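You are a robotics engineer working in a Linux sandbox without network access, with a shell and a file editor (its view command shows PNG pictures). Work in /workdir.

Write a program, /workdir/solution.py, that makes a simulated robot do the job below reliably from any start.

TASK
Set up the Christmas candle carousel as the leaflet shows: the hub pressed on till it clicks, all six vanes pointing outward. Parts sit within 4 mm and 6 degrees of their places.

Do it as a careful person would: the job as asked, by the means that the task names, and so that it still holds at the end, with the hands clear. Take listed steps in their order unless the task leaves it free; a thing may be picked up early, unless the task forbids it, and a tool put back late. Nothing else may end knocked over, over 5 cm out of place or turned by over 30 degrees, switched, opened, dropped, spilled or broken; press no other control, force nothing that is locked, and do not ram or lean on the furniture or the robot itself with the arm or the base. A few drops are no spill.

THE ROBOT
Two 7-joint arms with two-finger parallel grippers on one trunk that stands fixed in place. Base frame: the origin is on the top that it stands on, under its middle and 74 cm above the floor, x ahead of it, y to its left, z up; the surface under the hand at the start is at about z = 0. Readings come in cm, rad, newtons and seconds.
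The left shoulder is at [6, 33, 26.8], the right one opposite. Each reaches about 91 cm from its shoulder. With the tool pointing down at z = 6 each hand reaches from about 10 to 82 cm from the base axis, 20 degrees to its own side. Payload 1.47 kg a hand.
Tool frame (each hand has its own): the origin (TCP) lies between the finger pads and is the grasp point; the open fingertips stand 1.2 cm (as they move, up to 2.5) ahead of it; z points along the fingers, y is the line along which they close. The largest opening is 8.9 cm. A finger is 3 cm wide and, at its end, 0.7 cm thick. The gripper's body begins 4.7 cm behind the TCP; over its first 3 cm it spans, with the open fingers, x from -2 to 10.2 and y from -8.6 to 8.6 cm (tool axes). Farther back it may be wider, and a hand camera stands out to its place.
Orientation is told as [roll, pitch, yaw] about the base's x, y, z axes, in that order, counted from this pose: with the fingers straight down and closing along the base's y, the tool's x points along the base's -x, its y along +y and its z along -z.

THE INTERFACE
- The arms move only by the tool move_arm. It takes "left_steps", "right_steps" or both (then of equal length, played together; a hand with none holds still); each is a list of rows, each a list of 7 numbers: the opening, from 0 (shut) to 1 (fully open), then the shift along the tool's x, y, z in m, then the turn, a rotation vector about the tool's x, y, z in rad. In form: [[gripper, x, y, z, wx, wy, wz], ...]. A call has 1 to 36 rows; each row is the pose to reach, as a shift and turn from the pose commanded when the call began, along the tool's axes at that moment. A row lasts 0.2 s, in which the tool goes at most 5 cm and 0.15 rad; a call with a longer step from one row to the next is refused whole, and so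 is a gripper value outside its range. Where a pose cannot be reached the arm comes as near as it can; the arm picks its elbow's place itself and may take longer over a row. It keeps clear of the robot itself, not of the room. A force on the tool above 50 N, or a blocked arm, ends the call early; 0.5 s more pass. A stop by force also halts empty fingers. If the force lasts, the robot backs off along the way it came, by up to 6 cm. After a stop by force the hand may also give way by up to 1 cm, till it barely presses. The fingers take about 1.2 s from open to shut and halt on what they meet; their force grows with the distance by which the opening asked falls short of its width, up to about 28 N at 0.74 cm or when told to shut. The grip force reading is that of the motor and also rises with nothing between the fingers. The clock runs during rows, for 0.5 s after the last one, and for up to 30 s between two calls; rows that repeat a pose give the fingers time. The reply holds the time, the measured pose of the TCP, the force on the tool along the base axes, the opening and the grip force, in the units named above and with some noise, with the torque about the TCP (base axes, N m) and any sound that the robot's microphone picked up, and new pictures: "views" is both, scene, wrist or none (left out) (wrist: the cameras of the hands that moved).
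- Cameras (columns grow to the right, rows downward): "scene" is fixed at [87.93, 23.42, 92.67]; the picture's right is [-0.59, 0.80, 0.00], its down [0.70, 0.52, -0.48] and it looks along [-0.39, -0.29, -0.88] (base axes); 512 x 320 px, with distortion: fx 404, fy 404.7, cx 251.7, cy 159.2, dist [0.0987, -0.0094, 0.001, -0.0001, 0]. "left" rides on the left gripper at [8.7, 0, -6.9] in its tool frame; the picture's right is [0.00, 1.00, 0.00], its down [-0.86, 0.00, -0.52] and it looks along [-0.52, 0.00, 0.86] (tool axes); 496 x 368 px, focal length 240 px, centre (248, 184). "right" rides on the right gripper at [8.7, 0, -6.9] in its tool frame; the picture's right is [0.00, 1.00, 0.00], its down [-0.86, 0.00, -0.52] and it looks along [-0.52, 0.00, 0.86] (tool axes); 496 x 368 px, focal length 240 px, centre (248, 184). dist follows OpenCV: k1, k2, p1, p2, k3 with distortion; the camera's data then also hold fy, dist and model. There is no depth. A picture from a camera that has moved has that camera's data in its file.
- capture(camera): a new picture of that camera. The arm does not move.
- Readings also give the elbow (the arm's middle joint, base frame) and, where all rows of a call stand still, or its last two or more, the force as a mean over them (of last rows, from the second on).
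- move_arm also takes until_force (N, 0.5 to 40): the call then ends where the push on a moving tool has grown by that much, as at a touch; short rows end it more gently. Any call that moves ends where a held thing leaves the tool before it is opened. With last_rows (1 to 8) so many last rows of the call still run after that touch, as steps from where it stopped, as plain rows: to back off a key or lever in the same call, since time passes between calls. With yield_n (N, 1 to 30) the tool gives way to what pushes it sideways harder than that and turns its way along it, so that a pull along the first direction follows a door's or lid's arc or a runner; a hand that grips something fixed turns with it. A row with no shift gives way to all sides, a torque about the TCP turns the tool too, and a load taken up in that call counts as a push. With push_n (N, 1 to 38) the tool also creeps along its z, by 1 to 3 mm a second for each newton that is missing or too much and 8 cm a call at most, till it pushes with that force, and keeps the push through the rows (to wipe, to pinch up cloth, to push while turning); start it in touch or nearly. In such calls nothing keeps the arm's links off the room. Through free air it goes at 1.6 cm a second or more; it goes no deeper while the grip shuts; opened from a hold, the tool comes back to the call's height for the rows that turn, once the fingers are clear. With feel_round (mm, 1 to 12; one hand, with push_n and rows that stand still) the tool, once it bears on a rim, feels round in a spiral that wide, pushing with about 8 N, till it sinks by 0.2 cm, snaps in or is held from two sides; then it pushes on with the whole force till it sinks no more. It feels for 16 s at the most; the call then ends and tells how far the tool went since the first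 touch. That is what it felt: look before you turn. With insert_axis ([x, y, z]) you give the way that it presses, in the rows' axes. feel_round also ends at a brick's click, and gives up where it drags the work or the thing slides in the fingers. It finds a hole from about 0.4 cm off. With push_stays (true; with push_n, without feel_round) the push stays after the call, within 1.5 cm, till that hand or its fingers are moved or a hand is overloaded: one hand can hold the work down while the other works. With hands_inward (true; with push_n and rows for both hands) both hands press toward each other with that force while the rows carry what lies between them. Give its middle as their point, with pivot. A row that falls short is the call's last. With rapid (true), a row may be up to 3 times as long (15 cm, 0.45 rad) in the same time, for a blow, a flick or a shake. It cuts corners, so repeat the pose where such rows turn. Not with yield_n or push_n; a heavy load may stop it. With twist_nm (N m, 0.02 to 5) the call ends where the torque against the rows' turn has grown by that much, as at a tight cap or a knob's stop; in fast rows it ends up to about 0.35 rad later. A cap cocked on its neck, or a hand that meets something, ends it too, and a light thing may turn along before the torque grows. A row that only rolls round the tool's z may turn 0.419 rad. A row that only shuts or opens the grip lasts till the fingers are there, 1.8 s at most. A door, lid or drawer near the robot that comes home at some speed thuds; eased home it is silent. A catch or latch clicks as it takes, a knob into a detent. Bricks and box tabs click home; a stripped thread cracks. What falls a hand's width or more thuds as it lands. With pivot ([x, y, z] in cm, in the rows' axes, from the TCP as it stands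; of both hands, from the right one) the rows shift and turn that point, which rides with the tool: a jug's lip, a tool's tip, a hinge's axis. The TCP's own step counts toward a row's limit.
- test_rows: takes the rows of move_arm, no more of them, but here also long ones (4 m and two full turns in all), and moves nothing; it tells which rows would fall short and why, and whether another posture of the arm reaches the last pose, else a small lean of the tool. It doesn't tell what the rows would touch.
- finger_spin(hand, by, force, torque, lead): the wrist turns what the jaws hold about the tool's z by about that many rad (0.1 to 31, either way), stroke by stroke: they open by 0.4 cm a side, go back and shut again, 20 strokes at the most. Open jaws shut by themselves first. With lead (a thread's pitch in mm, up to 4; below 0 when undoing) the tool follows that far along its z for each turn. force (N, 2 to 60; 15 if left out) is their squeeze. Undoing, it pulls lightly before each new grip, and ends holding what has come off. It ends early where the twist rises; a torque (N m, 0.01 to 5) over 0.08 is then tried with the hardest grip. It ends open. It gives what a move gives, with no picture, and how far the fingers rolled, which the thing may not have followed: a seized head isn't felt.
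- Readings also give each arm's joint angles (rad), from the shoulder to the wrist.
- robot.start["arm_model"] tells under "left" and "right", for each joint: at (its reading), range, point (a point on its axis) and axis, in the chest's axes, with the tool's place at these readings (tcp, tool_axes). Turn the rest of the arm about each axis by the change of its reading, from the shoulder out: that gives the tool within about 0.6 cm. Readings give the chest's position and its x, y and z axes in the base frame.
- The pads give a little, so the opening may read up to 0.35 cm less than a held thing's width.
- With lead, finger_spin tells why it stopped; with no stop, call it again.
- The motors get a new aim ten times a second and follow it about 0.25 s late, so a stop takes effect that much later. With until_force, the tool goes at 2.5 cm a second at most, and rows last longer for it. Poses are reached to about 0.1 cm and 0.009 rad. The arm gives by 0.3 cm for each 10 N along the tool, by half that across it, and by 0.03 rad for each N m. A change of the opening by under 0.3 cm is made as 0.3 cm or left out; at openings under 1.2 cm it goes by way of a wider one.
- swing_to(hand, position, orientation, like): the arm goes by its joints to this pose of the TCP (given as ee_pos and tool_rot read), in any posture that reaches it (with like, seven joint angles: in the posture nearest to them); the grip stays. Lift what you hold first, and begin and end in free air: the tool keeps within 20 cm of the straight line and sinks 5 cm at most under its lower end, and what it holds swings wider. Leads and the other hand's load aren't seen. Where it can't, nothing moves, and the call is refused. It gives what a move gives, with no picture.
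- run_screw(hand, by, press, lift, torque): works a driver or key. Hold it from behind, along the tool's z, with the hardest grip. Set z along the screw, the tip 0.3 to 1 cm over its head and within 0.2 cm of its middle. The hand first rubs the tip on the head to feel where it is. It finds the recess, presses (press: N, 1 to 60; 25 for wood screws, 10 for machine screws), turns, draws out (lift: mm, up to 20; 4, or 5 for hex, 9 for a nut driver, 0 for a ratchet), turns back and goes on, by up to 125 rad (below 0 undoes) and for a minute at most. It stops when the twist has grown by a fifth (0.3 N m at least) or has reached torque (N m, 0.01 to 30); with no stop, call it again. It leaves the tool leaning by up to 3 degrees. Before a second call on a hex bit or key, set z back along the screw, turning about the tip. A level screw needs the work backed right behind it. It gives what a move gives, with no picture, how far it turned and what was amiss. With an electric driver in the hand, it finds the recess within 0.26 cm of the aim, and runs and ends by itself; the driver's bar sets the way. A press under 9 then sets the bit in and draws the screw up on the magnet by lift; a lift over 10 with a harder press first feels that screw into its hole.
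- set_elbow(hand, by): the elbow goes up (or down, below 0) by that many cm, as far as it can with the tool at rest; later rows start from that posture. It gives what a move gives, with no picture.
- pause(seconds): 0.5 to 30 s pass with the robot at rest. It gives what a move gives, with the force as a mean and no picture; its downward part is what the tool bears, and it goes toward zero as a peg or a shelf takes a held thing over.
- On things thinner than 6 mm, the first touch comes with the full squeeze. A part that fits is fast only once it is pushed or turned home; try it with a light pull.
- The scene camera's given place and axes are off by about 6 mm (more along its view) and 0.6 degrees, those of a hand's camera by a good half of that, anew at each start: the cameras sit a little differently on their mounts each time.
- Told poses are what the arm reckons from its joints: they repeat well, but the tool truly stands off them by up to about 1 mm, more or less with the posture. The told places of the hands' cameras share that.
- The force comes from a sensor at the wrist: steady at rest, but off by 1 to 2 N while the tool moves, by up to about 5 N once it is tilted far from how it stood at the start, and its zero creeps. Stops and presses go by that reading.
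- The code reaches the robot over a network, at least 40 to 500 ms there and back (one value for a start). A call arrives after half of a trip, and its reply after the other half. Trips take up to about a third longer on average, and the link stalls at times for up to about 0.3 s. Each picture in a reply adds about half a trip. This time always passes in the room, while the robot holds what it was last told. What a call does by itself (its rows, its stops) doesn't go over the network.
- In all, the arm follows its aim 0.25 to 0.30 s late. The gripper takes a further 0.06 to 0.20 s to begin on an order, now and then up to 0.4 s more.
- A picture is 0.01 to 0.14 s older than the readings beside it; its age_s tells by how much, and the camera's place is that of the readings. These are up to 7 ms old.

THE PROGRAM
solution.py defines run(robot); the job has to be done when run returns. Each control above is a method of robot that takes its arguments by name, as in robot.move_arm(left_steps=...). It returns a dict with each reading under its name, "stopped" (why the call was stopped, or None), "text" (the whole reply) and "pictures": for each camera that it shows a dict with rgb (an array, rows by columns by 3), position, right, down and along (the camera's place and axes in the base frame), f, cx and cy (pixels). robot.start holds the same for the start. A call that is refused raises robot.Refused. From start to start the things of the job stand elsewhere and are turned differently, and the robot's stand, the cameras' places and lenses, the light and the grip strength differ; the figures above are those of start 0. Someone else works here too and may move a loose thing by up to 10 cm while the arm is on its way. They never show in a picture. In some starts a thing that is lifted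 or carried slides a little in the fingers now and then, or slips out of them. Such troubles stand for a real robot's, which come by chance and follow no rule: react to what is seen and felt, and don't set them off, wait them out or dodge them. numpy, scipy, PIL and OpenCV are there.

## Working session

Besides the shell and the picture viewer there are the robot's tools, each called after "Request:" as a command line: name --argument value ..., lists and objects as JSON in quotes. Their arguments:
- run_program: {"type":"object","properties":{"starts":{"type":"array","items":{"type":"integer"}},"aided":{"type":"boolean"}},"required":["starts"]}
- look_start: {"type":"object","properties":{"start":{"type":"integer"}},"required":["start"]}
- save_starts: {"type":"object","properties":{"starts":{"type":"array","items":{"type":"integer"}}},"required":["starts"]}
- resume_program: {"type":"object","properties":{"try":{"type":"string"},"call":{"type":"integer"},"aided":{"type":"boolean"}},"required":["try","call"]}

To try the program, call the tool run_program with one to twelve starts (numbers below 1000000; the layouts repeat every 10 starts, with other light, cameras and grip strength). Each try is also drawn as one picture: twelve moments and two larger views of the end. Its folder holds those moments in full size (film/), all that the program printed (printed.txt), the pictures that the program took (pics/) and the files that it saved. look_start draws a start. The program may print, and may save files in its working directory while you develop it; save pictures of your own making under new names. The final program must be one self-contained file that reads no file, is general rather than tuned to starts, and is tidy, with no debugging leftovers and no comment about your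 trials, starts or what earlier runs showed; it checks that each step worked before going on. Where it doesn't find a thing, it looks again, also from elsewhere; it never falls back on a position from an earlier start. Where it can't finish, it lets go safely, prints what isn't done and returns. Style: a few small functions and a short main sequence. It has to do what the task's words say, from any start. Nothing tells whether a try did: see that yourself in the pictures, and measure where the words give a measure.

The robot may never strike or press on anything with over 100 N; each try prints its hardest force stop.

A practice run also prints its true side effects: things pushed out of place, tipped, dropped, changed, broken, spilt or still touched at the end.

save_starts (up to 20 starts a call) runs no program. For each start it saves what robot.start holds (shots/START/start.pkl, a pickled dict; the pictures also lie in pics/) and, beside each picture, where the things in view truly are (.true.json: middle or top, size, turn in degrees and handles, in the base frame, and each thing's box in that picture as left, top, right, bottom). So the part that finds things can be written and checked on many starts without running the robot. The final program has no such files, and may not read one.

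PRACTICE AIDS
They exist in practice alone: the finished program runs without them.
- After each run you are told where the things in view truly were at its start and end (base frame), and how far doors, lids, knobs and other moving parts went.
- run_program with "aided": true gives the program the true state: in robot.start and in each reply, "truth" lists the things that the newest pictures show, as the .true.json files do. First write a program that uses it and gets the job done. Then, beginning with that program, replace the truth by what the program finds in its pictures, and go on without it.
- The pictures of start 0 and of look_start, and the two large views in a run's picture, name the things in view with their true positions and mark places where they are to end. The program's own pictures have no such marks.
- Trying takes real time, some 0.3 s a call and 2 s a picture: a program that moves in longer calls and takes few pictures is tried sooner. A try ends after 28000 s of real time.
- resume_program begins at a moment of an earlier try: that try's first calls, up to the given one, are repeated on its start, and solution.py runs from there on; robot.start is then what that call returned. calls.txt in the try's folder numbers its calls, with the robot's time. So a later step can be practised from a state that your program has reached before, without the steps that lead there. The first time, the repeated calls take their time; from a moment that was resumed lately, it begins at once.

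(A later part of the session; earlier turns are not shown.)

Request:
run_program --starts '[3,4,5,6,7,8,9,10,11,12,13,14]' --aided true

```text
start 3: the program ran to its end; ended at 697 s after 303 calls; force stops 0; side effects: none; picture: runs/013_start3/film.png
truly, at the start (base frame, cm): white turntable middle [39.3, 21.7, 10.0], turned 90.0 degrees; wooden fir tree middle [53.8, 4.5, 4.3], turned 90.0 degrees; wooden fir tree middle [53.8, 11.5, 4.3], turned 90.0 degrees; turned pillar middle [36.8, 4.5, 8.7], turned 90.0 degrees; turned pillar middle [36.8, 11.0, 8.7], turned 90.0 degrees; red cross beam middle [60.8, 15.5, 1.7], turned 90.0 degrees; short ivory candle middle [45.3, 3.0, 4.6], turned 90.0 degrees; short ivory candle middle [46.5, 7.5, 4.6], turned 90.0 degrees; short ivory candle middle [45.3, 12.0, 4.6], turned 90.0 degrees; short ivory candle middle [46.5, 16.5, 4.6], turned 90.0 degrees; wooden vane middle [58.3, -35.1, 4.0], turned -90.0 degrees; wooden vane middle [48.3, -35.1, 4.0], turned -90.0 degrees; wooden vane middle [38.3, -35.1, 4.0], turned -90.0 degrees; wooden vane middle [58.3, -48.1, 4.0], turned -90.0 degrees; wooden vane middle [48.3, -48.1, 4.0], turned -90.0 degrees; wooden vane middle [38.3, -48.1, 4.0], turned -90.0 degrees
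truly, at the end (base frame, cm): white turntable middle [46.8, -13.5, 11.9], turned 92.0 degrees; wooden fir tree middle [50.4, -13.3, 8.4], turned -178.0 degrees; wooden fir tree middle [43.3, -13.6, 8.4], turned -178.0 degrees; turned pillar middle [46.8, -21.0, 10.4], turned 60.0 degrees; turned pillar middle [46.8, -6.0, 10.4], turned 90.0 degrees; red cross beam middle [46.8, -13.5, 16.9], turned 90.0 degrees; short ivory candle middle [53.3, -20.0, 6.6], turned 0.0 degrees; short ivory candle middle [53.3, -7.0, 6.6], turned 150.0 degrees; short ivory candle middle [40.3, -7.0, 6.6], turned 60.0 degrees; short ivory candle middle [40.3, -20.0, 6.6], turned 60.0 degrees; wooden vane middle [53.5, -9.6, 21.1], turned 30.0 degrees; wooden vane middle [46.8, -5.7, 21.1], turned 90.0 degrees; wooden vane middle [40.1, -9.6, 21.1], turned 150.0 degrees; wooden vane middle [53.5, -17.4, 21.1], turned -30.0 degrees; wooden vane middle [40.1, -17.4, 21.1], turned -150.0 degrees; wooden vane middle [46.9, -21.2, 21.1], turned -90.0 degrees
il_force': 8} [46.71, -17.72, 28.05] F[-0.8, -0.2, 0.3] g1.2 el[6.01, -31.19, 56.5] j7 -1.26 
  #280 fit hub [ 46.88 -13.57  18.96] yaw89.9 tilt[-0.8 -0.9] moved[-0.02 -0.12 -0.03] [ 0.1 -0.4  0.2] share 0.82
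  #280 fit vane [ 46.77 -16.24  23.99] yaw-90.0 tilt[-0.9 -0.3] moved[ 0.04 -0.    0.03] [-0. -0.  0.] share 0.76 TRUE-est [-0.05  0.08 -0.07] yaw-90.0 tilt2
  #280 fit vane [ 46.77 -16.13  24.18] yaw-90.0 tilt[-0.9 -1.1] moved[-0.07 -0.    0.22] [0.  0.9 0. ] share 0.78 TRUE-est [-0.04 -0.01 -0.17] yaw-90.0 tilt2
   #282 t656 r {'until_force': 7} [46.86, -17.71, 23.76] F[-0.8, -0.4, 1.0] g1.2 el[6.79, -31.2, 56.51] j7 -1.265 stopped in row 22 (right hand): touch
  release #283 at [ 46.93 -16.17  19.72] yaw-90.0 tilt[-0.9 -1. ]
  #286 fit vane [ 46.9  -16.15  19.68] yaw-90.1 tilt[-0.8 -2. ] moved[-0.02 -0.02 -0.04] [-0.1  1.  -0.1] share 0.74 TRUE-est [ 0.03  0.14 -0.1 ] yaw-90.0 tilt3
  inplace True vane off[-0.03  0.04  0.08] [-0.   1.2 -0. ]
PICK #286 vane right [ 58.27 -43.09   2.3 ] yaw-89.9 tilt[0. 0.]
   #288 t666 r {'until_force': 8} [58.32, -44.55, 12.46] F[-0.5, -0.2, 0.7] g2.81 el[20.09, -36.5, 52.78] j7 -1.777 
  #289 fit vane [ 58.28 -43.06   2.3 ] yaw-89.9 tilt[0. 0.] moved[-0.02  0.01  0.  ] [0. 0. 0.] share 0.80 TRUE-est [0.01 0.09 0.  ] yaw-90.0 tilt0
   #290 t668 r {'until_force': 6} [58.32, -44.61, 10.37] F[-0.7, -0.5, 0.3] g2.81 el[20.91, -36.69, 52.31] j7 -1.777 
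   #291 t670 r {'until_force': 6} [58.29, -44.57, 6.38] F[-0.6, -0.2, 0.2] g2.81 el[22.6, -37.19, 51.09] j7 -1.772 
   #295 t680 r {'until_force': 8} [50.3, -15.66, 28.07] F[-0.7, -0.2, 0.1] g1.2 el[10.19, -31.11, 56.2] j7 -2.26 
  #296 fit hub [ 46.88 -13.54  18.95] yaw90.5 tilt[-0.1 -1.1] moved[ 0.03 -0.01 -0.01] [ 0.8 -0.2  0.5] share 0.81
  #296 fit vane [ 49.07 -14.9   23.98] yaw-29.8 tilt[-0.9 -0.6] moved[ 0.02 -0.03  0.02] [-0.1  0.  -0. ] share 0.75 TRUE-est [-0.1   0.07 -0.02] yaw-30.0 tilt1
  #296 fit vane [ 49.01 -14.87  24.07] yaw-29.8 tilt[-0.6 -0.8] moved[-0.05 -0.03  0.11] [-0.1  0.4 -0. ] share 0.75 TRUE-est [-0.05  0.04 -0.08] yaw-30.0 tilt1
   #298 t686 r {'until_force': 7} [50.56, -15.61, 23.79] F[-0.2, -1.0, 5.4] g1.2 el[11.39, -31.09, 55.99] j7 -2.271 
  release #299 at [ 49.15 -14.83  19.74] yaw-29.3 tilt[ 0.  -1.1]
  #302 fit vane [ 49.1  -14.81  19.67] yaw-29.9 tilt[ 1.3 -1.8] moved[-0.05 -0.01 -0.07] [-0.1  1.4 -0.7] share 0.81 TRUE-est [-0.08  0.02 -0.09] yaw-30.0 tilt3
  inplace True vane off[-0.05 -0.01  0.07] [-0.1  1.5 -0.5]
cpu 29.539592802

start 4: the program ran to its end; ended at 505 s after 196 calls; force stops 0; side effects: none; picture: runs/013_start4/film.png
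truly, at the start (base frame, cm): white turntable middle [39.3, 21.7, 10.0], turned 90.0 degrees; wooden fir tree middle [53.8, 4.5, 4.3], turned 90.0 degrees; wooden fir tree middle [53.8, 11.5, 4.3], turned 90.0 degrees; turned pillar middle [36.8, 4.5, 8.7], turned 90.0 degrees; turned pillar middle [36.8, 11.0, 8.7], turned 90.0 degrees; red cross beam middle [60.8, 15.5, 1.7], turned 90.0 degrees; short ivory candle middle [45.3, 3.0, 4.6], turned 90.0 degrees; short ivory candle middle [46.5, 7.5, 4.6], turned 90.0 degrees; short ivory candle middle [45.3, 12.0, 4.6], turned 90.0 degrees; short ivory candle middle [46.5, 16.5, 4.6], turned 90.0 degrees; wooden vane middle [58.3, -35.1, 4.0], turned -90.0 degrees; wooden vane middle [48.3, -35.1, 4.0], turned -90.0 degrees; wooden vane middle [38.3, -35.1, 4.0], turned -90.0 degrees; wooden vane middle [58.3, -48.1, 4.0], turned -90.0 degrees; wooden vane middle [48.3, -48.1, 4.0], turned -90.0 degrees; wooden vane middle [38.3, -48.1, 4.0], turned -90.0 degrees
truly, at the end (base frame, cm): white turntable middle [46.6, -13.5, 11.9], turned 91.0 degrees; wooden fir tree middle [50.2, -13.4, 8.4], turned -178.0 degrees; wooden fir tree middle [43.1, -13.5, 8.4], turned -179.0 degrees; turned pillar middle [46.7, -20.9, 10.4], turned 31.0 degrees; turned pillar middle [46.5, -5.9, 10.4], turned 121.0 degrees; red cross beam middle [46.6, -13.4, 16.9], turned 91.0 degrees; short ivory candle middle [53.2, -19.9, 6.6], turned 1.0 degrees; short ivory candle middle [53.0, -6.9, 6.6], turned 151.0 degrees; short ivory candle middle [45.4, 12.0, 4.6], turned 101.0 degrees; short ivory candle middle [41.7, -4.6, 3.7], turned -107.0 degrees; wooden vane middle [58.3, -35.1, 4.0], turned -90.0 degrees; wooden vane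 middle [48.3, -35.1, 4.0], turned -90.0 degrees; wooden vane middle [38.3, -35.1, 4.0], turned -90.0 degrees; wooden vane middle [58.3, -48.1, 4.0], turned -90.0 degrees; wooden vane middle [48.3, -48.1, 4.0], turned -90.0 degrees; wooden vane middle [38.3, -48.1, 4.0], turned -90.0 degrees
lt[0. 0.]
  #171 fit candle [46.48 16.5   1.  ] yaw30.0 tilt[0. 0.] moved[0.05 0.01 0.  ] [0. 0. 0.] share 0.67 TRUE-est [0.02 0.   0.  ] yaw90.0 tilt0
   #172 t454 l {'until_force': 6} [46.11, 16.38, 11.18] F[-0.1, 0.3, 0.6] g2.95 el[10.8, 30.7, 56.09] j7 -1.929 
   #173 t456 l {'until_force': 6} [46.12, 16.29, 7.16] F[0.0, 0.5, 0.7] g2.95 el[12.99, 28.49, 55.37] j7 -1.918 
   #177 t466 l {'until_force': 8} [39.88, -6.91, 13.76] F[0.0, 0.5, 0.4] g1.35 el[11.99, 23.59, 54.39] j7 -2.08 
  #178 fit base [ 46.8  -13.53   1.  ] yaw-0.1 tilt[-0.  0.] moved[ 0.01 -0.11  0.  ] [ 0.   0.  -0.1] share 0.74
  #178 fit candle [40.28 -6.95  7.56] yaw-0.1 tilt[0.  0.3] moved[-0.   -0.02 -0.  ] [-0.  0. -0.] share 0.22 TRUE-est [0.42 0.03 0.14] yaw77.0 tilt17
  #178 fit candle [40.24 -6.97  7.33] yaw-0.1 tilt[0.5 0.5] moved[-0.03 -0.03 -0.23] [-0.2  0.4 -0.1] share 0.35 TRUE-est [0.43 0.04 0.37] yaw77.0 tilt17
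   #180 t472 l {'until_force': 7} [39.93, -7.05, 10.7] F[-0.2, 0.6, 1.1] g1.35 el[12.79, 22.21, 53.72] j7 -2.044 stopped in row 14 (left hand): touch
  #183 fit base [ 46.8  -13.52   1.  ] yaw-0.2 tilt[-0.  0.] moved[0.   0.01 0.  ] [ 0. -0. -0.] share 0.75
  #183 fit candle [40.25 -6.99  7.59] yaw-0.1 tilt[-0.  -0.3] moved[-0.    0.01 -0.  ] [ 0.1 -0.   0. ] share 0.30 TRUE-est [0.35 0.01 0.31] yaw77.0 tilt18
  #183 fit candle [40.17 -7.01  7.57] yaw-0.1 tilt[ 0.4 -0.1] moved[-0.09 -0.02 -0.02] [-0.1  0.5 -0. ] share 0.29 TRUE-est [0.41 0.02 0.33] yaw77.0 tilt18
   #185 t480 l {'until_force': 7} [39.85, -6.98, 10.71] F[-0.8, 1.0, 1.2] g1.35 el[12.9, 22.29, 53.7] j7 -2.04 stopped in row 14 (left hand): touch
  #188 fit base [ 46.81 -13.54   1.  ] yaw-0.1 tilt[-0.  0.] moved[ 0.01 -0.01 -0.  ] [ 0. -0.  0.] share 0.74
  #188 fit candle [40.26 -7.    7.63] yaw-0.5 tilt[0.2 0.5] moved[-0.   -0.01 -0.  ] [-0. -0. -0.] share 0.29 TRUE-est [0.42 0.07 0.37] yaw77.0 tilt17
  #188 fit candle [40.19 -7.01  7.49] yaw-0.6 tilt[0.9 0.7] moved[-0.07 -0.02 -0.14] [-0.3  0.7 -0.1] share 0.09 TRUE-est [0.45 0.06 0.51] yaw77.0 tilt17
   #190 t491 l {'until_force': 7} [40.23, -7.03, 9.42] F[3.7, 0.8, 3.5] g1.35 el[13.4, 21.79, 53.39] j7 -2.021 
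  release #191 at [40.63 -7.08  2.97] yaw0.1 tilt[-0.5  0.3]
  #194 fit candle [40.64 -7.06  2.99] yaw0.1 tilt[-0.4  0.3] moved[0.02 0.01 0.02] [ 0.   0.1 -0. ] share 0.35 TRUE-est [ 1.08  2.44 -2.89] yaw-107.0 tilt90
  inplace True candle off[ 0.32 -0.04 -0.02] [-0.2 -0.3  0.2]
Not finished: there is no room to take a candle
cpu 26.67462469

start 5: the program ran to its end; ended at 472 s after 177 calls; force stops 0; side effects: none; picture: runs/013_start5/film.png
truly, at the start (base frame, cm): white turntable middle [39.3, 21.7, 10.0], turned 90.0 degrees; wooden fir tree middle [53.8, 4.5, 4.3], turned 90.0 degrees; wooden fir tree middle [53.8, 11.5, 4.3], turned 90.0 degrees; turned pillar middle [36.8, 4.5, 8.7], turned 90.0 degrees; turned pillar middle [36.8, 11.0, 8.7], turned 90.0 degrees; red cross beam middle [60.8, 15.5, 1.7], turned 90.0 degrees; short ivory candle middle [45.3, 3.0, 4.6], turned 90.0 degrees; short ivory candle middle [46.5, 7.5, 4.6], turned 90.0 degrees; short ivory candle middle [45.3, 12.0, 4.6], turned 90.0 degrees; short ivory candle middle [46.5, 16.5, 4.6], turned 90.0 degrees; wooden vane middle [58.3, -35.1, 4.0], turned -90.0 degrees; wooden vane middle [48.3, -35.1, 4.0], turned -90.0 degrees; wooden vane middle [38.3, -35.1, 4.0], turned -90.0 degrees; wooden vane middle [58.3, -48.1, 4.0], turned -90.0 degrees; wooden vane middle [48.3, -48.1, 4.0], turned -90.0 degrees; wooden vane middle [38.3, -48.1, 4.0], turned -90.0 degrees
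truly, at the end (base frame, cm): white turntable middle [46.8, -13.5, 11.9], turned 91.0 degrees; wooden fir tree middle [43.2, -13.6, 8.4], turned -179.0 degrees; wooden fir tree middle [50.4, -13.5, 8.4], turned -180.0 degrees; turned pillar middle [46.8, -21.0, 10.4], turned -30.0 degrees; turned pillar middle [46.8, -6.0, 10.4], turned 120.0 degrees; red cross beam middle [46.8, -13.5, 16.9], turned 90.0 degrees; short ivory candle middle [53.3, -20.0, 6.6], turned -60.0 degrees; short ivory candle middle [40.3, -7.0, 6.6], turned 50.0 degrees; short ivory candle middle [53.3, -7.0, 6.6], turned 150.0 degrees; short ivory candle middle [46.5, 16.5, 4.6], turned 90.0 degrees; wooden vane middle [58.3, -35.1, 4.0], turned -90.0 degrees; wooden vane middle [48.3, -35.1, 4.0], turned -90.0 degrees; wooden vane middle [38.3, -35.1, 4.0], turned -90.0 degrees; wooden vane middle [58.3, -48.1, 4.0], turned -90.0 degrees; wooden vane middle [48.3, -48.1, 4.0], turned -90.0 degrees; wooden vane middle [38.3, -48.1, 4.0], turned -90.0 degrees
.71
  #148 fit candle [53.15 -7.11  7.73] yaw179.8 tilt[0.2 0. ] moved[0.02 0.05 0.03] [-0.2 -0.  -0. ] share 0.74 TRUE-est [ 0.04  0.01 -0.03] yaw150.0 tilt1
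  #148 fit candle [53.04 -7.11  7.74] yaw179.8 tilt[1. 0.] moved[0.13 0.05 0.03] [-0.2 -0.8 -0. ] share 0.83 TRUE-est [ 0.1   0.01 -0.04] yaw150.0 tilt1
   #150 t403 r {'until_force': 7} [53.67, -6.95, 9.2] F[-1.4, -0.3, 4.7] g1.41 el[21.69, -21.19, 49.22] j7 0.311 
  release #151 at [53.24 -7.04  3.03] yaw179.8 tilt[-0.2  0.2]
  #154 fit candle [53.26 -7.06  3.01] yaw179.8 tilt[-0.1  0.2] moved[-0.02  0.02 -0.01] [-0.1 -0.1  0. ] share 0.65 TRUE-est [ 0.05  0.05 -0.01] yaw150.0 tilt0
  inplace True candle off[-0.01  0.    0.  ] [ 0.1  0.  -0.3]
PICK #155 candle left [45.16 17.68  1.  ] yaw30.0 tilt[0. 0.]
  #157 fit candle [45.09 17.37  1.  ] yaw30.0 tilt[0. 0.] moved[-0.22 -0.23  0.  ] [0. 0. 0.] share 0.32 TRUE-est [ 1.41 -0.87  0.  ] yaw90.0 tilt0
Trying again: the candle has moved
   #160 t430 l {'until_force': 8} [46.16, 17.72, 30.97] F[0.1, -0.1, -0.2] g2.94 el[6.7, 34.31, 56.49] j7 0.407 
PICK #160 candle left [46.53  7.44  1.  ] yaw30.0 tilt[0. 0.]
  #162 fit candle [46.52  7.45  1.  ] yaw30.0 tilt[0. 0.] moved[-0.01  0.01  0.  ] [0. 0. 0.] share 0.71 TRUE-est [ 0.08 -0.05  0.  ] yaw80.0 tilt0
   #163 t438 l {'until_force': 6} [46.22, 7.25, 11.18] F[-0.2, -0.9, -0.2] g2.94 el[13.29, 27.1, 55.1] j7 -1.775 
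   #164 t440 l {'until_force': 6} [46.19, 7.29, 7.21] F[-0.1, -0.8, 0.1] g2.94 el[14.8, 25.1, 54.08] j7 -1.763 
   #168 t450 l {'until_force': 8} [39.84, -7.05, 13.84] F[-0.3, -0.7, 0.0] g1.41 el[12.71, 24.21, 54.4] j7 -2.039 
  #169 fit base [ 46.81 -13.5    1.  ] yaw0.0 tilt[-0.1  0.1] moved[0.05 0.06 0.  ] [ 0. -0. -0.] share 0.75
  #169 fit candle [40.28 -7.11  7.64] yaw-0.1 tilt[-0.3  0.3] moved[ 0.01 -0.04 -0.01] [-0.1 -0.  -0. ] share 0.79 TRUE-est [ 0.04 -0.01  0.06] yaw50.0 tilt0
  #169 fit candle [40.37 -7.1   7.63] yaw-0.0 tilt[-1.   0.1] moved[ 0.09 -0.04 -0.02] [ 0.1 -0.7  0. ] share 0.75 TRUE-est [-0.   -0.    0.07] yaw50.0 tilt0
   #171 t458 l {'until_force': 7} [39.93, -7.01, 9.21] F[-0.8, 0.6, 3.8] g1.41 el[14.2, 22.31, 53.32] j7 -2.0 
  release #172 at [40.35 -7.03  3.  ] yaw-0.1 tilt[-0.1 -0. ]
  #175 fit candle [40.35 -7.03  3.01] yaw-0.1 tilt[-0.1 -0. ] moved[ 0.   -0.    0.01] [ 0.  0. -0.] share 0.66 TRUE-est [-0.04  0.03 -0.01] yaw50.0 tilt0
  inplace True candle off[ 0.04 -0.03  0.01] [ 0.1 -0.  -0.1]
Not finished: there is no room to take a candle
cpu 26.404635028

start 6: the program ran to its end; ended at 564 s after 218 calls; force stops 0; side effects: none; picture: runs/013_start6/film.png
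truly, at the start (base frame, cm): white turntable middle [39.3, 21.7, 10.0], turned 90.0 degrees; wooden fir tree middle [53.8, 4.5, 4.3], turned 90.0 degrees; wooden fir tree middle [53.8, 11.5, 4.3], turned 90.0 degrees; turned pillar middle [36.8, 4.5, 8.7], turned 90.0 degrees; turned pillar middle [36.8, 11.0, 8.7], turned 90.0 degrees; red cross beam middle [60.8, 15.5, 1.7], turned 90.0 degrees; short ivory candle middle [45.3, 3.0, 4.6], turned 90.0 degrees; short ivory candle middle [46.5, 7.5, 4.6], turned 90.0 degrees; short ivory candle middle [45.3, 12.0, 4.6], turned 90.0 degrees; short ivory candle middle [46.5, 16.5, 4.6], turned 90.0 degrees; wooden vane middle [58.3, -35.1, 4.0], turned -90.0 degrees; wooden vane middle [48.3, -35.1, 4.0], turned -90.0 degrees; wooden vane middle [38.3, -35.1, 4.0], turned -90.0 degrees; wooden vane middle [58.3, -48.1, 4.0], turned -90.0 degrees; wooden vane middle [48.3, -48.1, 4.0], turned -90.0 degrees; wooden vane middle [38.3, -48.1, 4.0], turned -90.0 degrees
truly, at the end (base frame, cm): white turntable middle [46.6, -13.5, 11.9], turned 91.0 degrees; wooden fir tree middle [50.1, -13.4, 8.4], turned -179.0 degrees; wooden fir tree middle [43.0, -13.5, 8.4], turned -179.0 degrees; turned pillar middle [46.7, -21.0, 10.4], turned 31.0 degrees; turned pillar middle [46.5, -6.0, 10.4], turned 122.0 degrees; red cross beam middle [46.6, -13.5, 16.9], turned 91.0 degrees; short ivory candle middle [53.2, -19.9, 6.6], turned 0.0 degrees; short ivory candle middle [53.0, -6.9, 6.6], turned 149.0 degrees; short ivory candle middle [45.3, 12.0, 4.6], turned 101.0 degrees; short ivory candle middle [40.8, -0.2, 1.7], turned -81.0 degrees; wooden vane middle [58.3, -35.1, 4.0], turned -90.0 degrees; wooden vane middle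 [48.3, -35.1, 4.0], turned -90.0 degrees; wooden vane middle [38.3, -35.1, 4.0], turned -90.0 degrees; wooden vane middle [58.3, -48.1, 4.0], turned -90.0 degrees; wooden vane middle [48.3, -48.1, 4.0], turned -90.0 degrees; wooden vane middle [38.3, -48.1, 4.0], turned -90.0 degrees
 tilt[-0.2 -0.1] moved[0.   0.01 0.  ] [ 0. -0.  0.] share 0.28 TRUE-est [ 0.29  0.07 -0.01] yaw83.0 tilt18
  #188 fit candle [40.03 -7.08  7.31] yaw0.1 tilt[ 2.2 -0.3] moved[-0.29 -0.01 -0.29] [0.1 2.4 0. ] share 0.25 TRUE-est [0.43 0.09 0.3 ] yaw83.0 tilt18
   #190 t498 l {'until_force': 7} [39.87, -6.98, 10.78] F[-0.1, 0.4, 0.5] g1.4 el[13.89, 23.1, 53.79] j7 -2.004 stopped in row 11 (left hand): touch
  #193 fit base [ 46.83 -13.6    1.  ] yaw-0.1 tilt[-0.1  0. ] moved[-0.01  0.01  0.  ] [-0.  0.  0.] share 0.73
  #193 fit candle [40.36 -7.15  7.66] yaw-0.5 tilt[0.1 0.2] moved[ 0.   -0.01 -0.  ] [ 0.1 -0.   0. ] share 0.27 TRUE-est [0.33 0.13 0.04] yaw82.0 tilt17
  #193 fit candle [40.18 -7.17  7.59] yaw-0.5 tilt[1.4 0.5] moved[-0.18 -0.04 -0.07] [-0.2  1.3 -0.1] share 0.20 TRUE-est [0.43 0.14 0.11] yaw82.0 tilt17
   #195 t506 l {'until_force': 7} [39.91, -7.06, 10.75] F[0.0, 0.3, 0.3] g1.4 el[14.0, 23.22, 53.7] j7 -2.009 stopped in row 11 (left hand): touch
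  #198 fit base [ 46.83 -13.63   1.  ] yaw-0.1 tilt[-0.1  0. ] moved[-0.   -0.03  0.  ] [-0. -0. -0.] share 0.76
  #198 fit candle [40.38 -7.12  7.64] yaw-0.2 tilt[-0.2 -0.4] moved[ 0.    0.02 -0.  ] [0.4 0.  0.1] share 0.29 TRUE-est [ 0.33  0.05 -0.04] yaw82.0 tilt18
  #198 fit candle [40.3  -7.13  7.2 ] yaw-0.3 tilt[0.9 0.1] moved[-0.08  0.02 -0.44] [-0.1  1.1 -0. ] share 0.32 TRUE-est [0.35 0.02 0.4 ] yaw82.0 tilt18
   #200 t517 l {'until_force': 7} [40.39, -7.08, 9.16] F[4.2, 0.3, 3.1] g1.4 el[14.71, 22.6, 53.29] j7 -1.99 
  release #201 at [40.73 -7.13  3.  ] yaw-0.1 tilt[-0.3 -0. ]
  #204 fit candle [40.69 -7.18  2.98] yaw-0.1 tilt[-0.3 -0.5] moved[-0.03 -0.04 -0.01] [ 0.5 -0.   0. ] share 0.26 TRUE-est [ 0.13  7.01 -4.88] yaw-81.0 tilt90
  inplace False candle off[ 0.35 -0.06 -0.02] [ 0.5 -0.3  0. ]
Trying again: the candle does not sit right
   #205 t526 l {'until_force': 8} [40.1, -7.07, 19.15] F[0.5, 0.2, -0.1] g2.97 el[11.71, 26.09, 55.21] j7 -2.08 
PICK #207 candle right [40.69 -7.18  2.98] yaw-0.1 tilt[-0.3 -0.5]
   #210 t544 r {'until_force': 8} [40.21, -7.3, 15.14] F[0.5, -0.5, 0.3] g2.97 el[7.1, -32.3, 56.49] j7 -2.271 
  #211 fit candle [40.62 -7.18  2.98] yaw-0.1 tilt[-0.3 -0.5] moved[-0.07 -0.01  0.  ] [-0. -0.  0.] share 0.27 TRUE-est [ 0.2   7.01 -4.88] yaw-81.0 tilt90
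Trying again: the candle has moved
   #217 t559 r {'until_force': 8} [41.69, -7.21, 31.0] F[0.4, 0.2, -0.3] g2.97 el[6.71, -31.89, 56.5] j7 1.307 
Not finished: there is no room to take a candle
cpu 24.672693884

start 7: the program ran to its end; ended at 688 s after 305 calls; force stops 0; side effects: none; picture: runs/013_start7/film.png
truly, at the start (base frame, cm): white turntable middle [39.3, 21.7, 10.0], turned 90.0 degrees; wooden fir tree middle [53.8, 4.5, 4.3], turned 90.0 degrees; wooden fir tree middle [53.8, 11.5, 4.3], turned 90.0 degrees; turned pillar middle [36.8, 4.5, 8.7], turned 90.0 degrees; turned pillar middle [36.8, 11.0, 8.7], turned 90.0 degrees; red cross beam middle [60.8, 15.5, 1.7], turned 90.0 degrees; short ivory candle middle [45.3, 3.0, 4.6], turned 90.0 degrees; short ivory candle middle [46.5, 7.5, 4.6], turned 90.0 degrees; short ivory candle middle [45.3, 12.0, 4.6], turned 90.0 degrees; short ivory candle middle [46.5, 16.5, 4.6], turned 90.0 degrees; wooden vane middle [58.3, -35.1, 4.0], turned -90.0 degrees; wooden vane middle [48.3, -35.1, 4.0], turned -90.0 degrees; wooden vane middle [38.3, -35.1, 4.0], turned -90.0 degrees; wooden vane middle [58.3, -48.1, 4.0], turned -90.0 degrees; wooden vane middle [48.3, -48.1, 4.0], turned -90.0 degrees; wooden vane middle [38.3, -48.1, 4.0], turned -90.0 degrees
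truly, at the end (base frame, cm): white turntable middle [46.9, -13.5, 11.9], turned 95.0 degrees; wooden fir tree middle [50.4, -13.2, 8.4], turned 171.0 degrees; wooden fir tree middle [43.3, -13.8, 8.4], turned -163.0 degrees; turned pillar middle [46.8, -21.0, 10.4], turned -30.0 degrees; turned pillar middle [46.9, -6.0, 10.4], turned 120.0 degrees; red cross beam middle [46.9, -13.5, 16.9], turned 90.0 degrees; short ivory candle middle [53.3, -20.1, 6.6], turned 0.0 degrees; short ivory candle middle [53.4, -7.1, 6.6], turned 147.0 degrees; short ivory candle middle [40.4, -7.0, 6.6], turned 60.0 degrees; short ivory candle middle [40.4, -20.0, 6.6], turned 60.0 degrees; wooden vane middle [53.6, -9.7, 21.1], turned 29.0 degrees; wooden vane middle [47.0, -5.8, 21.1], turned 89.0 degrees; wooden vane middle [40.3, -9.5, 21.1], turned 149.0 degrees; wooden vane middle [53.5, -17.5, 21.1], turned -31.0 degrees; wooden vane middle [40.1, -17.3, 21.1], turned -151.0 degrees; wooden vane middle [46.7, -21.3, 21.1], turned -91.0 degrees
g2.8 el[7.51, -35.8, 56.4] j7 -1.819 
   #281 t641 r {'until_force': 8} [46.78, -17.62, 28.11] F[0.5, 0.3, -0.4] g1.2 el[7.0, -33.18, 56.59] j7 -1.185 
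  #282 fit hub [ 46.88 -13.46  19.04] yaw88.5 tilt[-0.4 -0.5] moved[0.05 0.   0.  ] [ 0.2 -0.6 -1.4] share 0.69
  #282 fit vane [ 46.81 -16.17  24.06] yaw-90.2 tilt[-0.6  0.3] moved[ 0.04 -0.02  0.06] [-0.1 -0.2  0. ] share 0.71 TRUE-est [ 0.03  0.09 -0.09] yaw-90.0 tilt1
  #282 fit vane [ 46.81 -16.08  24.16] yaw-90.2 tilt[-0.6  0.1] moved[-0.05 -0.02  0.15] [-0.  0.  0.] share 0.73 TRUE-est [ 0.03  0.01 -0.16] yaw-90.0 tilt1
   #284 t648 r {'until_force': 7} [46.84, -17.61, 23.78] F[-0.3, -0.9, 5.2] g1.2 el[7.69, -32.9, 56.51] j7 -1.173 
  release #285 at [ 46.79 -16.08  19.77] yaw-91.6 tilt[-0.4 -0.3]
  #288 fit vane [ 46.81 -16.08  19.74] yaw-91.3 tilt[-0.2 -1.4] moved[-0.01  0.02 -0.03] [-0.2  1.   0.3] share 0.60 TRUE-est [ 0.01 -0.05 -0.21] yaw-91.0 tilt3
  inplace True vane off[0.01 0.   0.05] [-0.2  0.9  0.2]
PICK #288 vane right [ 58.24 -43.07   2.3 ] yaw-90.0 tilt[0. 0.]
   #290 t658 r {'until_force': 8} [58.25, -44.59, 12.38] F[0.4, 0.5, -0.1] g2.8 el[21.1, -32.51, 52.52] j7 -1.929 
  #291 fit vane [ 58.24 -43.04   2.3 ] yaw-89.9 tilt[0. 0.] moved[-0.02 -0.01  0.  ] [0. 0. 0.] share 0.72 TRUE-est [0.05 0.07 0.  ] yaw-90.0 tilt0
   #292 t660 r {'until_force': 6} [58.22, -44.45, 10.34] F[0.7, 0.3, -0.2] g2.8 el[21.91, -32.4, 52.0] j7 -1.939 
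   #293 t662 r {'until_force': 6} [58.29, -44.54, 6.39] F[0.6, 0.4, -0.1] g2.8 el[23.6, -32.4, 50.77] j7 -1.958 
   #297 t671 r {'until_force': 8} [50.34, -15.68, 28.11] F[0.7, 0.3, -0.2] g1.2 el[10.51, -31.32, 56.21] j7 -2.22 
  #298 fit hub [ 46.86 -13.45  19.01] yaw89.1 tilt[ 0.3 -1.1] moved[ 0.01  0.02 -0.03] [ 0.8 -0.6  0.6] share 0.84
  #298 fit vane [ 49.11 -14.87  24.02] yaw-31.5 tilt[-0.8 -0.3] moved[0.   0.   0.02] [-0.  -0.1 -0. ] share 0.60 TRUE-est [-0.06  0.06 -0.06] yaw-32.0 tilt1
  #298 fit vane [ 49.03 -14.81  24.11] yaw-31.5 tilt[-0.5 -0.2] moved[-0.09  0.01  0.11] [-0.2  0.1 -0. ] share 0.68 TRUE-est [ 0.01  0.   -0.13] yaw-32.0 tilt1
   #300 t677 r {'until_force': 7} [50.6, -15.7, 23.77] F[0.7, -0.5, 6.1] g1.2 el[11.3, -30.9, 56.0] j7 -2.253 
  release #301 at [ 49.1  -14.78  19.81] yaw-30.8 tilt[ 0.2 -1. ]
  #304 fit vane [ 49.07 -14.78  19.73] yaw-31.2 tilt[ 1.3 -1.5] moved[-0.02 -0.02 -0.07] [-0.2  1.3 -0.3] share 0.70 TRUE-est [ 0.01 -0.02 -0.16] yaw-31.0 tilt3
  inplace True vane off[-0.03 -0.01  0.08] [-0.1  1.1 -0.3]
cpu 33.35509441

start 8: the program ran to its end; ended at 759 s after 303 calls; force stops 0; side effects: none; picture: runs/013_start8/film.png
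truly, at the start (base frame, cm): white turntable middle [39.3, 21.7, 10.0], turned 90.0 degrees; wooden fir tree middle [53.8, 4.5, 4.3], turned 90.0 degrees; wooden fir tree middle [53.8, 11.5, 4.3], turned 90.0 degrees; turned pillar middle [36.8, 4.5, 8.7], turned 90.0 degrees; turned pillar middle [36.8, 11.0, 8.7], turned 90.0 degrees; red cross beam middle [60.8, 15.5, 1.7], turned 90.0 degrees; short ivory candle middle [45.3, 3.0, 4.6], turned 90.0 degrees; short ivory candle middle [46.5, 7.5, 4.6], turned 90.0 degrees; short ivory candle middle [45.3, 12.0, 4.6], turned 90.0 degrees; short ivory candle middle [46.5, 16.5, 4.6], turned 90.0 degrees; wooden vane middle [58.3, -35.1, 4.0], turned -90.0 degrees; wooden vane middle [48.3, -35.1, 4.0], turned -90.0 degrees; wooden vane middle [38.3, -35.1, 4.0], turned -90.0 degrees; wooden vane middle [58.3, -48.1, 4.0], turned -90.0 degrees; wooden vane middle [48.3, -48.1, 4.0], turned -90.0 degrees; wooden vane middle [38.3, -48.1, 4.0], turned -90.0 degrees
truly, at the end (base frame, cm): white turntable middle [46.8, -13.5, 11.9], turned 91.0 degrees; wooden fir tree middle [50.4, -13.5, 8.4], turned -179.0 degrees; wooden fir tree middle [43.2, -13.6, 8.4], turned -180.0 degrees; turned pillar middle [46.8, -21.0, 10.4], turned 30.0 degrees; turned pillar middle [46.8, -6.0, 10.4], turned 120.0 degrees; red cross beam middle [46.8, -13.5, 16.9], turned 90.0 degrees; short ivory candle middle [53.3, -20.0, 6.6], turned 0.0 degrees; short ivory candle middle [53.3, -7.0, 6.6], turned 149.0 degrees; short ivory candle middle [40.3, -7.0, 6.6], turned 60.0 degrees; short ivory candle middle [40.3, -20.0, 6.6], turned 60.0 degrees; wooden vane middle [53.5, -9.6, 21.1], turned 30.0 degrees; wooden vane middle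 [46.9, -5.8, 21.1], turned 90.0 degrees; wooden vane middle [40.1, -9.6, 21.1], turned 150.0 degrees; wooden vane middle [53.5, -17.4, 21.1], turned -30.0 degrees; wooden vane middle [40.1, -17.4, 21.1], turned -150.0 degrees; wooden vane middle [46.8, -21.3, 21.1], turned -90.0 degrees
'until_force': 8} [46.74, -17.71, 27.98] F[0.6, -0.2, -0.5] g1.2 el[6.19, -32.4, 56.6] j7 -1.218 
  #280 fit hub [ 46.85 -13.61  18.97] yaw89.5 tilt[-0.8 -0.5] moved[-0.05 -0.02 -0.  ] [0.4 0.3 0.3] share 0.83
  #280 fit vane [ 46.8  -16.17  23.94] yaw-90.8 tilt[-0.9 -0.7] moved[ 0.02 -0.04  0.04] [-0.3 -0.1  0. ] share 0.77 TRUE-est [-0.01  0.12 -0.07] yaw-91.0 tilt1
  #280 fit vane [ 46.8  -16.09  24.03] yaw-90.8 tilt[-0.9 -0.9] moved[-0.06 -0.05  0.13] [-0.3  0.1  0. ] share 0.78 TRUE-est [-0.    0.05 -0.15] yaw-91.0 tilt1
   #282 t714 r {'until_force': 7} [46.81, -17.82, 23.79] F[0.4, -0.2, 0.3] g1.2 el[7.09, -32.19, 56.52] j7 -1.216 stopped in row 22 (right hand): touch
  release #283 at [ 46.87 -16.3   19.74] yaw-90.8 tilt[-0.8 -0.5]
  #286 fit vane [ 46.87 -16.23  19.66] yaw-90.6 tilt[-0.7 -1.8] moved[-0.07  0.   -0.08] [-0.1  1.3  0.2] share 0.81 TRUE-est [ 0.    0.11 -0.1 ] yaw-90.0 tilt3
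  inplace True vane off[0.01 0.05 0.03] [-0.1  1.3 -0.1]
PICK #286 vane right [ 58.26 -43.18   2.3 ] yaw-89.9 tilt[0. 0.]
   #288 t726 r {'until_force': 8} [58.25, -44.62, 12.38] F[0.5, -0.3, -0.4] g2.8 el[20.52, -34.79, 52.71] j7 -1.843 
  #289 fit vane [ 58.25 -43.2    2.3 ] yaw-90.0 tilt[0. 0.] moved[ 0.02 -0.01  0.  ] [ 0.   0.  -0.1] share 0.77 TRUE-est [0.04 0.23 0.  ] yaw-90.0 tilt0
   #290 t728 r {'until_force': 6} [58.22, -44.7, 10.45] F[0.6, -0.2, -0.5] g2.8 el[21.27, -34.9, 52.3] j7 -1.848 
   #291 t730 r {'until_force': 6} [58.29, -44.67, 6.39] F[0.6, -0.4, -0.4] g2.8 el[23.12, -35.1, 51.08] j7 -1.854 
   #295 t740 r {'until_force': 8} [50.25, -15.76, 28.1] F[0.5, -0.3, -0.7] g1.2 el[10.3, -31.2, 56.21] j7 -2.243 
  #296 fit hub [ 46.88 -13.58  18.95] yaw89.3 tilt[-0.2 -0.9] moved[ 0.04 -0.03 -0.02] [ 0.7 -0.4 -0.2] share 0.83
  #296 fit vane [ 48.96 -14.98  23.96] yaw-30.4 tilt[-0.7 -0.3] moved[-0.04 -0.02 -0.02] [ 0.  0. -0.] share 0.77 TRUE-est [-0.06  0.09 -0.01] yaw-30.0 tilt1
  #296 fit vane [ 48.89 -14.94  24.04] yaw-30.4 tilt[-0.5 -0.3] moved[-0.13 -0.03  0.06] [-0.1  0.3 -0. ] share 0.77 TRUE-est [ 0.    0.05 -0.06] yaw-30.0 tilt1
   #298 t748 r {'until_force': 7} [50.55, -15.71, 23.82] F[1.0, -1.3, 4.5] g1.2 el[11.31, -31.0, 56.01] j7 -2.253 
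  release #299 at [ 49.11 -14.89  19.71] yaw-30.4 tilt[-0.  -1.1]
  #302 fit vane [ 49.1  -14.89  19.66] yaw-30.6 tilt[ 1.2 -1.6] moved[-0.01  0.   -0.05] [-0.2  1.3 -0.2] share 0.81 TRUE-est [-0.05  0.14 -0.09] yaw-30.0 tilt3
  inplace True vane off[-0.03  0.02  0.04] [-0.1  1.5  0.1]
cpu 30.932629022

start 9: the program ran to its end; ended at 429 s after 178 calls; force stops 0; side effects: none; picture: runs/013_start9/film.png
truly, at the start (base frame, cm): white turntable middle [44.3, 21.7, 10.0], turned 90.0 degrees; wooden fir tree middle [58.8, 4.5, 4.3], turned 90.0 degrees; wooden fir tree middle [58.8, 11.5, 4.3], turned 90.0 degrees; turned pillar middle [41.8, 4.5, 8.7], turned 90.0 degrees; turned pillar middle [41.8, 11.0, 8.7], turned 90.0 degrees; red cross beam middle [65.8, 15.5, 1.7], turned 90.0 degrees; short ivory candle middle [50.3, 3.0, 4.6], turned 90.0 degrees; short ivory candle middle [51.5, 7.5, 4.6], turned 90.0 degrees; short ivory candle middle [50.3, 12.0, 4.6], turned 90.0 degrees; short ivory candle middle [51.5, 16.5, 4.6], turned 90.0 degrees; wooden vane middle [63.3, -35.1, 4.0], turned -90.0 degrees; wooden vane middle [53.3, -35.1, 4.0], turned -90.0 degrees; wooden vane middle [43.3, -35.1, 4.0], turned -90.0 degrees; wooden vane middle [63.3, -48.1, 4.0], turned -90.0 degrees; wooden vane middle [53.3, -48.1, 4.0], turned -90.0 degrees; wooden vane middle [43.3, -48.1, 4.0], turned -90.0 degrees
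truly, at the end (base frame, cm): white turntable middle [51.8, -13.5, 11.9], turned 91.0 degrees; wooden fir tree middle [48.3, -13.6, 8.4], turned -180.0 degrees; wooden fir tree middle [55.4, -13.5, 8.4], turned -180.0 degrees; turned pillar middle [51.8, -21.0, 10.4], turned 30.0 degrees; turned pillar middle [51.8, -6.0, 10.4], turned 90.0 degrees; red cross beam middle [51.8, -13.5, 16.9], turned 90.0 degrees; short ivory candle middle [58.3, -20.0, 6.6], turned -31.0 degrees; short ivory candle middle [51.6, 7.4, 4.6], turned 79.0 degrees; short ivory candle middle [58.3, -7.0, 6.6], turned 150.0 degrees; short ivory candle middle [45.3, -7.0, 6.6], turned 60.0 degrees; wooden vane middle [63.3, -35.1, 4.0], turned -90.0 degrees; wooden vane middle [53.3, -35.1, 4.0], turned -90.0 degrees; wooden vane middle [43.3, -35.1, 4.0], turned -90.0 degrees; wooden vane middle [63.3, -48.1, 4.0], turned -90.0 degrees; wooden vane middle [53.3, -48.1, 4.0], turned -90.0 degrees; wooden vane middle [43.3, -48.1, 4.0], turned -90.0 degrees
.71, 47.31] j7 1.578 
   #149 t363 r {'until_force': 6} [50.59, 11.58, 7.19] F[0.0, -0.2, 0.0] g2.96 el[21.91, -16.91, 46.1] j7 1.557 
   #153 t373 r {'until_force': 8} [58.76, -7.06, 13.83] F[0.2, -0.2, -0.4] g1.41 el[25.6, -23.59, 47.2] j7 0.382 
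  #154 fit base [ 51.84 -13.53   1.  ] yaw-0.2 tilt[-0.  0.] moved[-0.03  0.01  0.  ] [-0.   0.   0.1] share 0.64
  #154 fit candle [58.34 -7.15  7.62] yaw179.6 tilt[0.1 0.2] moved[ 0.01  0.1  -0.01] [ 0.3 -0.   0.1] share 0.66 TRUE-est [-0.05  0.03 -0.02] yaw150.0 tilt0
  #154 fit candle [58.26 -7.13  7.6 ] yaw179.6 tilt[0.4 0.1] moved[ 0.1   0.09 -0.03] [ 0.3 -0.4  0.1] share 0.75 TRUE-est [0.02 0.02 0.  ] yaw150.0 tilt0
   #156 t380 r {'until_force': 7} [58.79, -7.0, 9.2] F[-1.6, -1.0, 4.0] g1.41 el[26.41, -23.29, 46.11] j7 0.372 
  release #157 at [58.33 -7.05  2.96] yaw179.7 tilt[-0.1 -0.1]
  #160 fit candle [58.34 -7.04  2.95] yaw179.7 tilt[ 0.1 -0.1] moved[-0.01 -0.01 -0.01] [ 0.1 -0.1  0. ] share 0.58 TRUE-est [-0.04  0.05  0.05] yaw150.0 tilt0
  inplace True candle off[ 0.02 -0.01 -0.06] [-0.1 -0.1 -0.2]
PICK #161 candle left [51.49 16.44  1.  ] yaw30.0 tilt[0. 0.]
  #163 fit candle [51.49 16.48  1.  ] yaw30.0 tilt[0. 0.] moved[0.02 0.03 0.  ] [0. 0. 0.] share 0.73 TRUE-est [0.01 0.02 0.  ] yaw90.0 tilt0
   #164 t397 l {'until_force': 6} [51.11, 16.3, 11.18] F[-0.2, -0.3, -0.2] g2.96 el[13.4, 27.29, 55.1] j7 -2.079 
   #165 t400 l {'until_force': 6} [51.17, 16.31, 7.22] F[-0.4, -0.2, 0.1] g2.96 el[15.01, 24.7, 53.91] j7 -2.135 
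   #169 t409 l {'until_force': 8} [44.96, -6.97, 13.85] F[-0.5, -0.1, 0.0] g1.41 el[12.9, 20.9, 53.1] j7 -2.253 
  #170 fit base [ 51.84 -13.48   1.  ] yaw-0.2 tilt[-0.  0.] moved[-0.    0.05  0.  ] [ 0. -0.  0.] share 0.75
  #170 fit candle [45.39 -6.97  7.66] yaw-0.2 tilt[-0.2  0.2] moved[0.01 0.02 0.01] [-0.1 -0.  -0. ] share 0.65 TRUE-est [ 0.02 -0.04  0.04] yaw60.0 tilt0
  #170 fit candle [45.43 -6.98  7.68] yaw-0.2 tilt[-0.8  0.2] moved[0.05 0.01 0.03] [-0.1 -0.6 -0. ] share 0.71 TRUE-est [ 0.02 -0.04  0.02] yaw60.0 tilt0
   #172 t417 l {'until_force': 7} [44.95, -6.99, 9.2] F[-1.6, 0.6, 4.3] g1.41 el[13.69, 18.81, 51.79] j7 -2.269 
  release #173 at [45.37 -6.97  3.01] yaw-0.3 tilt[-0.2  0.1]
  #176 fit candle [45.38 -7.    3.02] yaw-0.3 tilt[-0.2  0. ] moved[ 0.   -0.03  0.  ] [ 0.1 -0.  -0. ] share 0.64 TRUE-est [-0.06 -0.   -0.02] yaw60.0 tilt0
  inplace True candle off[ 0.02 -0.03  0.01] [-0.  -0.2 -0.2]
Not finished: there is no room to take a candle
cpu 27.510060321

start 10: the program ran to its end; ended at 825 s after 308 calls; force stops 0; side effects: none; picture: runs/013_start10/film.png
truly, at the start (base frame, cm): white turntable middle [39.3, 21.7, 10.0], turned 90.0 degrees; wooden fir tree middle [53.8, 4.5, 4.3], turned 90.0 degrees; wooden fir tree middle [53.8, 11.5, 4.3], turned 90.0 degrees; turned pillar middle [36.8, 4.5, 8.7], turned 90.0 degrees; turned pillar middle [36.8, 11.0, 8.7], turned 90.0 degrees; red cross beam middle [60.8, 15.5, 1.7], turned 90.0 degrees; short ivory candle middle [45.3, 3.0, 4.6], turned 90.0 degrees; short ivory candle middle [46.5, 7.5, 4.6], turned 90.0 degrees; short ivory candle middle [45.3, 12.0, 4.6], turned 90.0 degrees; short ivory candle middle [46.5, 16.5, 4.6], turned 90.0 degrees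; wooden vane middle [58.3, -35.1, 4.0], turned -90.0 degrees; wooden vane middle [48.3, -35.1, 4.0], turned -90.0 degrees; wooden vane middle [38.3, -35.1, 4.0], turned -90.0 degrees; wooden vane middle [58.3, -48.1, 4.0], turned -90.0 degrees; wooden vane middle [48.3, -48.1, 4.0], turned -90.0 degrees; wooden vane middle [38.3, -48.1, 4.0], turned -90.0 degrees
truly, at the end (base frame, cm): white turntable middle [46.9, -13.5, 11.9], turned 91.0 degrees; wooden fir tree middle [50.4, -13.5, 8.4], turned -180.0 degrees; wooden fir tree middle [43.3, -13.6, 8.4], turned -179.0 degrees; turned pillar middle [46.8, -21.0, 10.4], turned 60.0 degrees; turned pillar middle [46.8, -6.0, 10.4], turned 120.0 degrees; red cross beam middle [46.8, -13.5, 16.9], turned 90.0 degrees; short ivory candle middle [53.4, -20.0, 6.6], turned 0.0 degrees; short ivory candle middle [53.4, -7.0, 6.6], turned 149.0 degrees; short ivory candle middle [40.3, -7.0, 6.6], turned 60.0 degrees; short ivory candle middle [40.3, -20.0, 6.6], turned 60.0 degrees; wooden vane middle [53.6, -9.7, 21.1], turned 29.0 degrees; wooden vane middle [47.0, -5.8, 21.1], turned 89.0 degrees; wooden vane middle [40.2, -9.6, 21.1], turned 149.0 degrees; wooden vane middle [53.5, -17.5, 21.1], turned -31.0 degrees; wooden vane middle [40.1, -17.3, 21.1], turned -151.0 degrees; wooden vane middle [46.8, -21.3, 21.1], turned -91.0 degrees
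5, 56.5] j7 -1.878 
   #284 t768 r {'until_force': 8} [46.66, -17.75, 28.13] F[-0.3, 0.4, -0.4] g1.19 el[6.01, -32.1, 56.58] j7 -1.204 
  #285 fit hub [ 46.92 -13.66  18.97] yaw88.8 tilt[-1.  -0.5] moved[-0.04 -0.06 -0.02] [ 0.4 -0.3  0.2] share 0.76
  #285 fit vane [ 46.82 -16.26  24.06] yaw-91.5 tilt[-1.6 -0.2] moved[0.02 0.01 0.03] [0. 0. 0.] share 0.73 TRUE-est [-0.04  0.19 -0.04] yaw-91.0 tilt2
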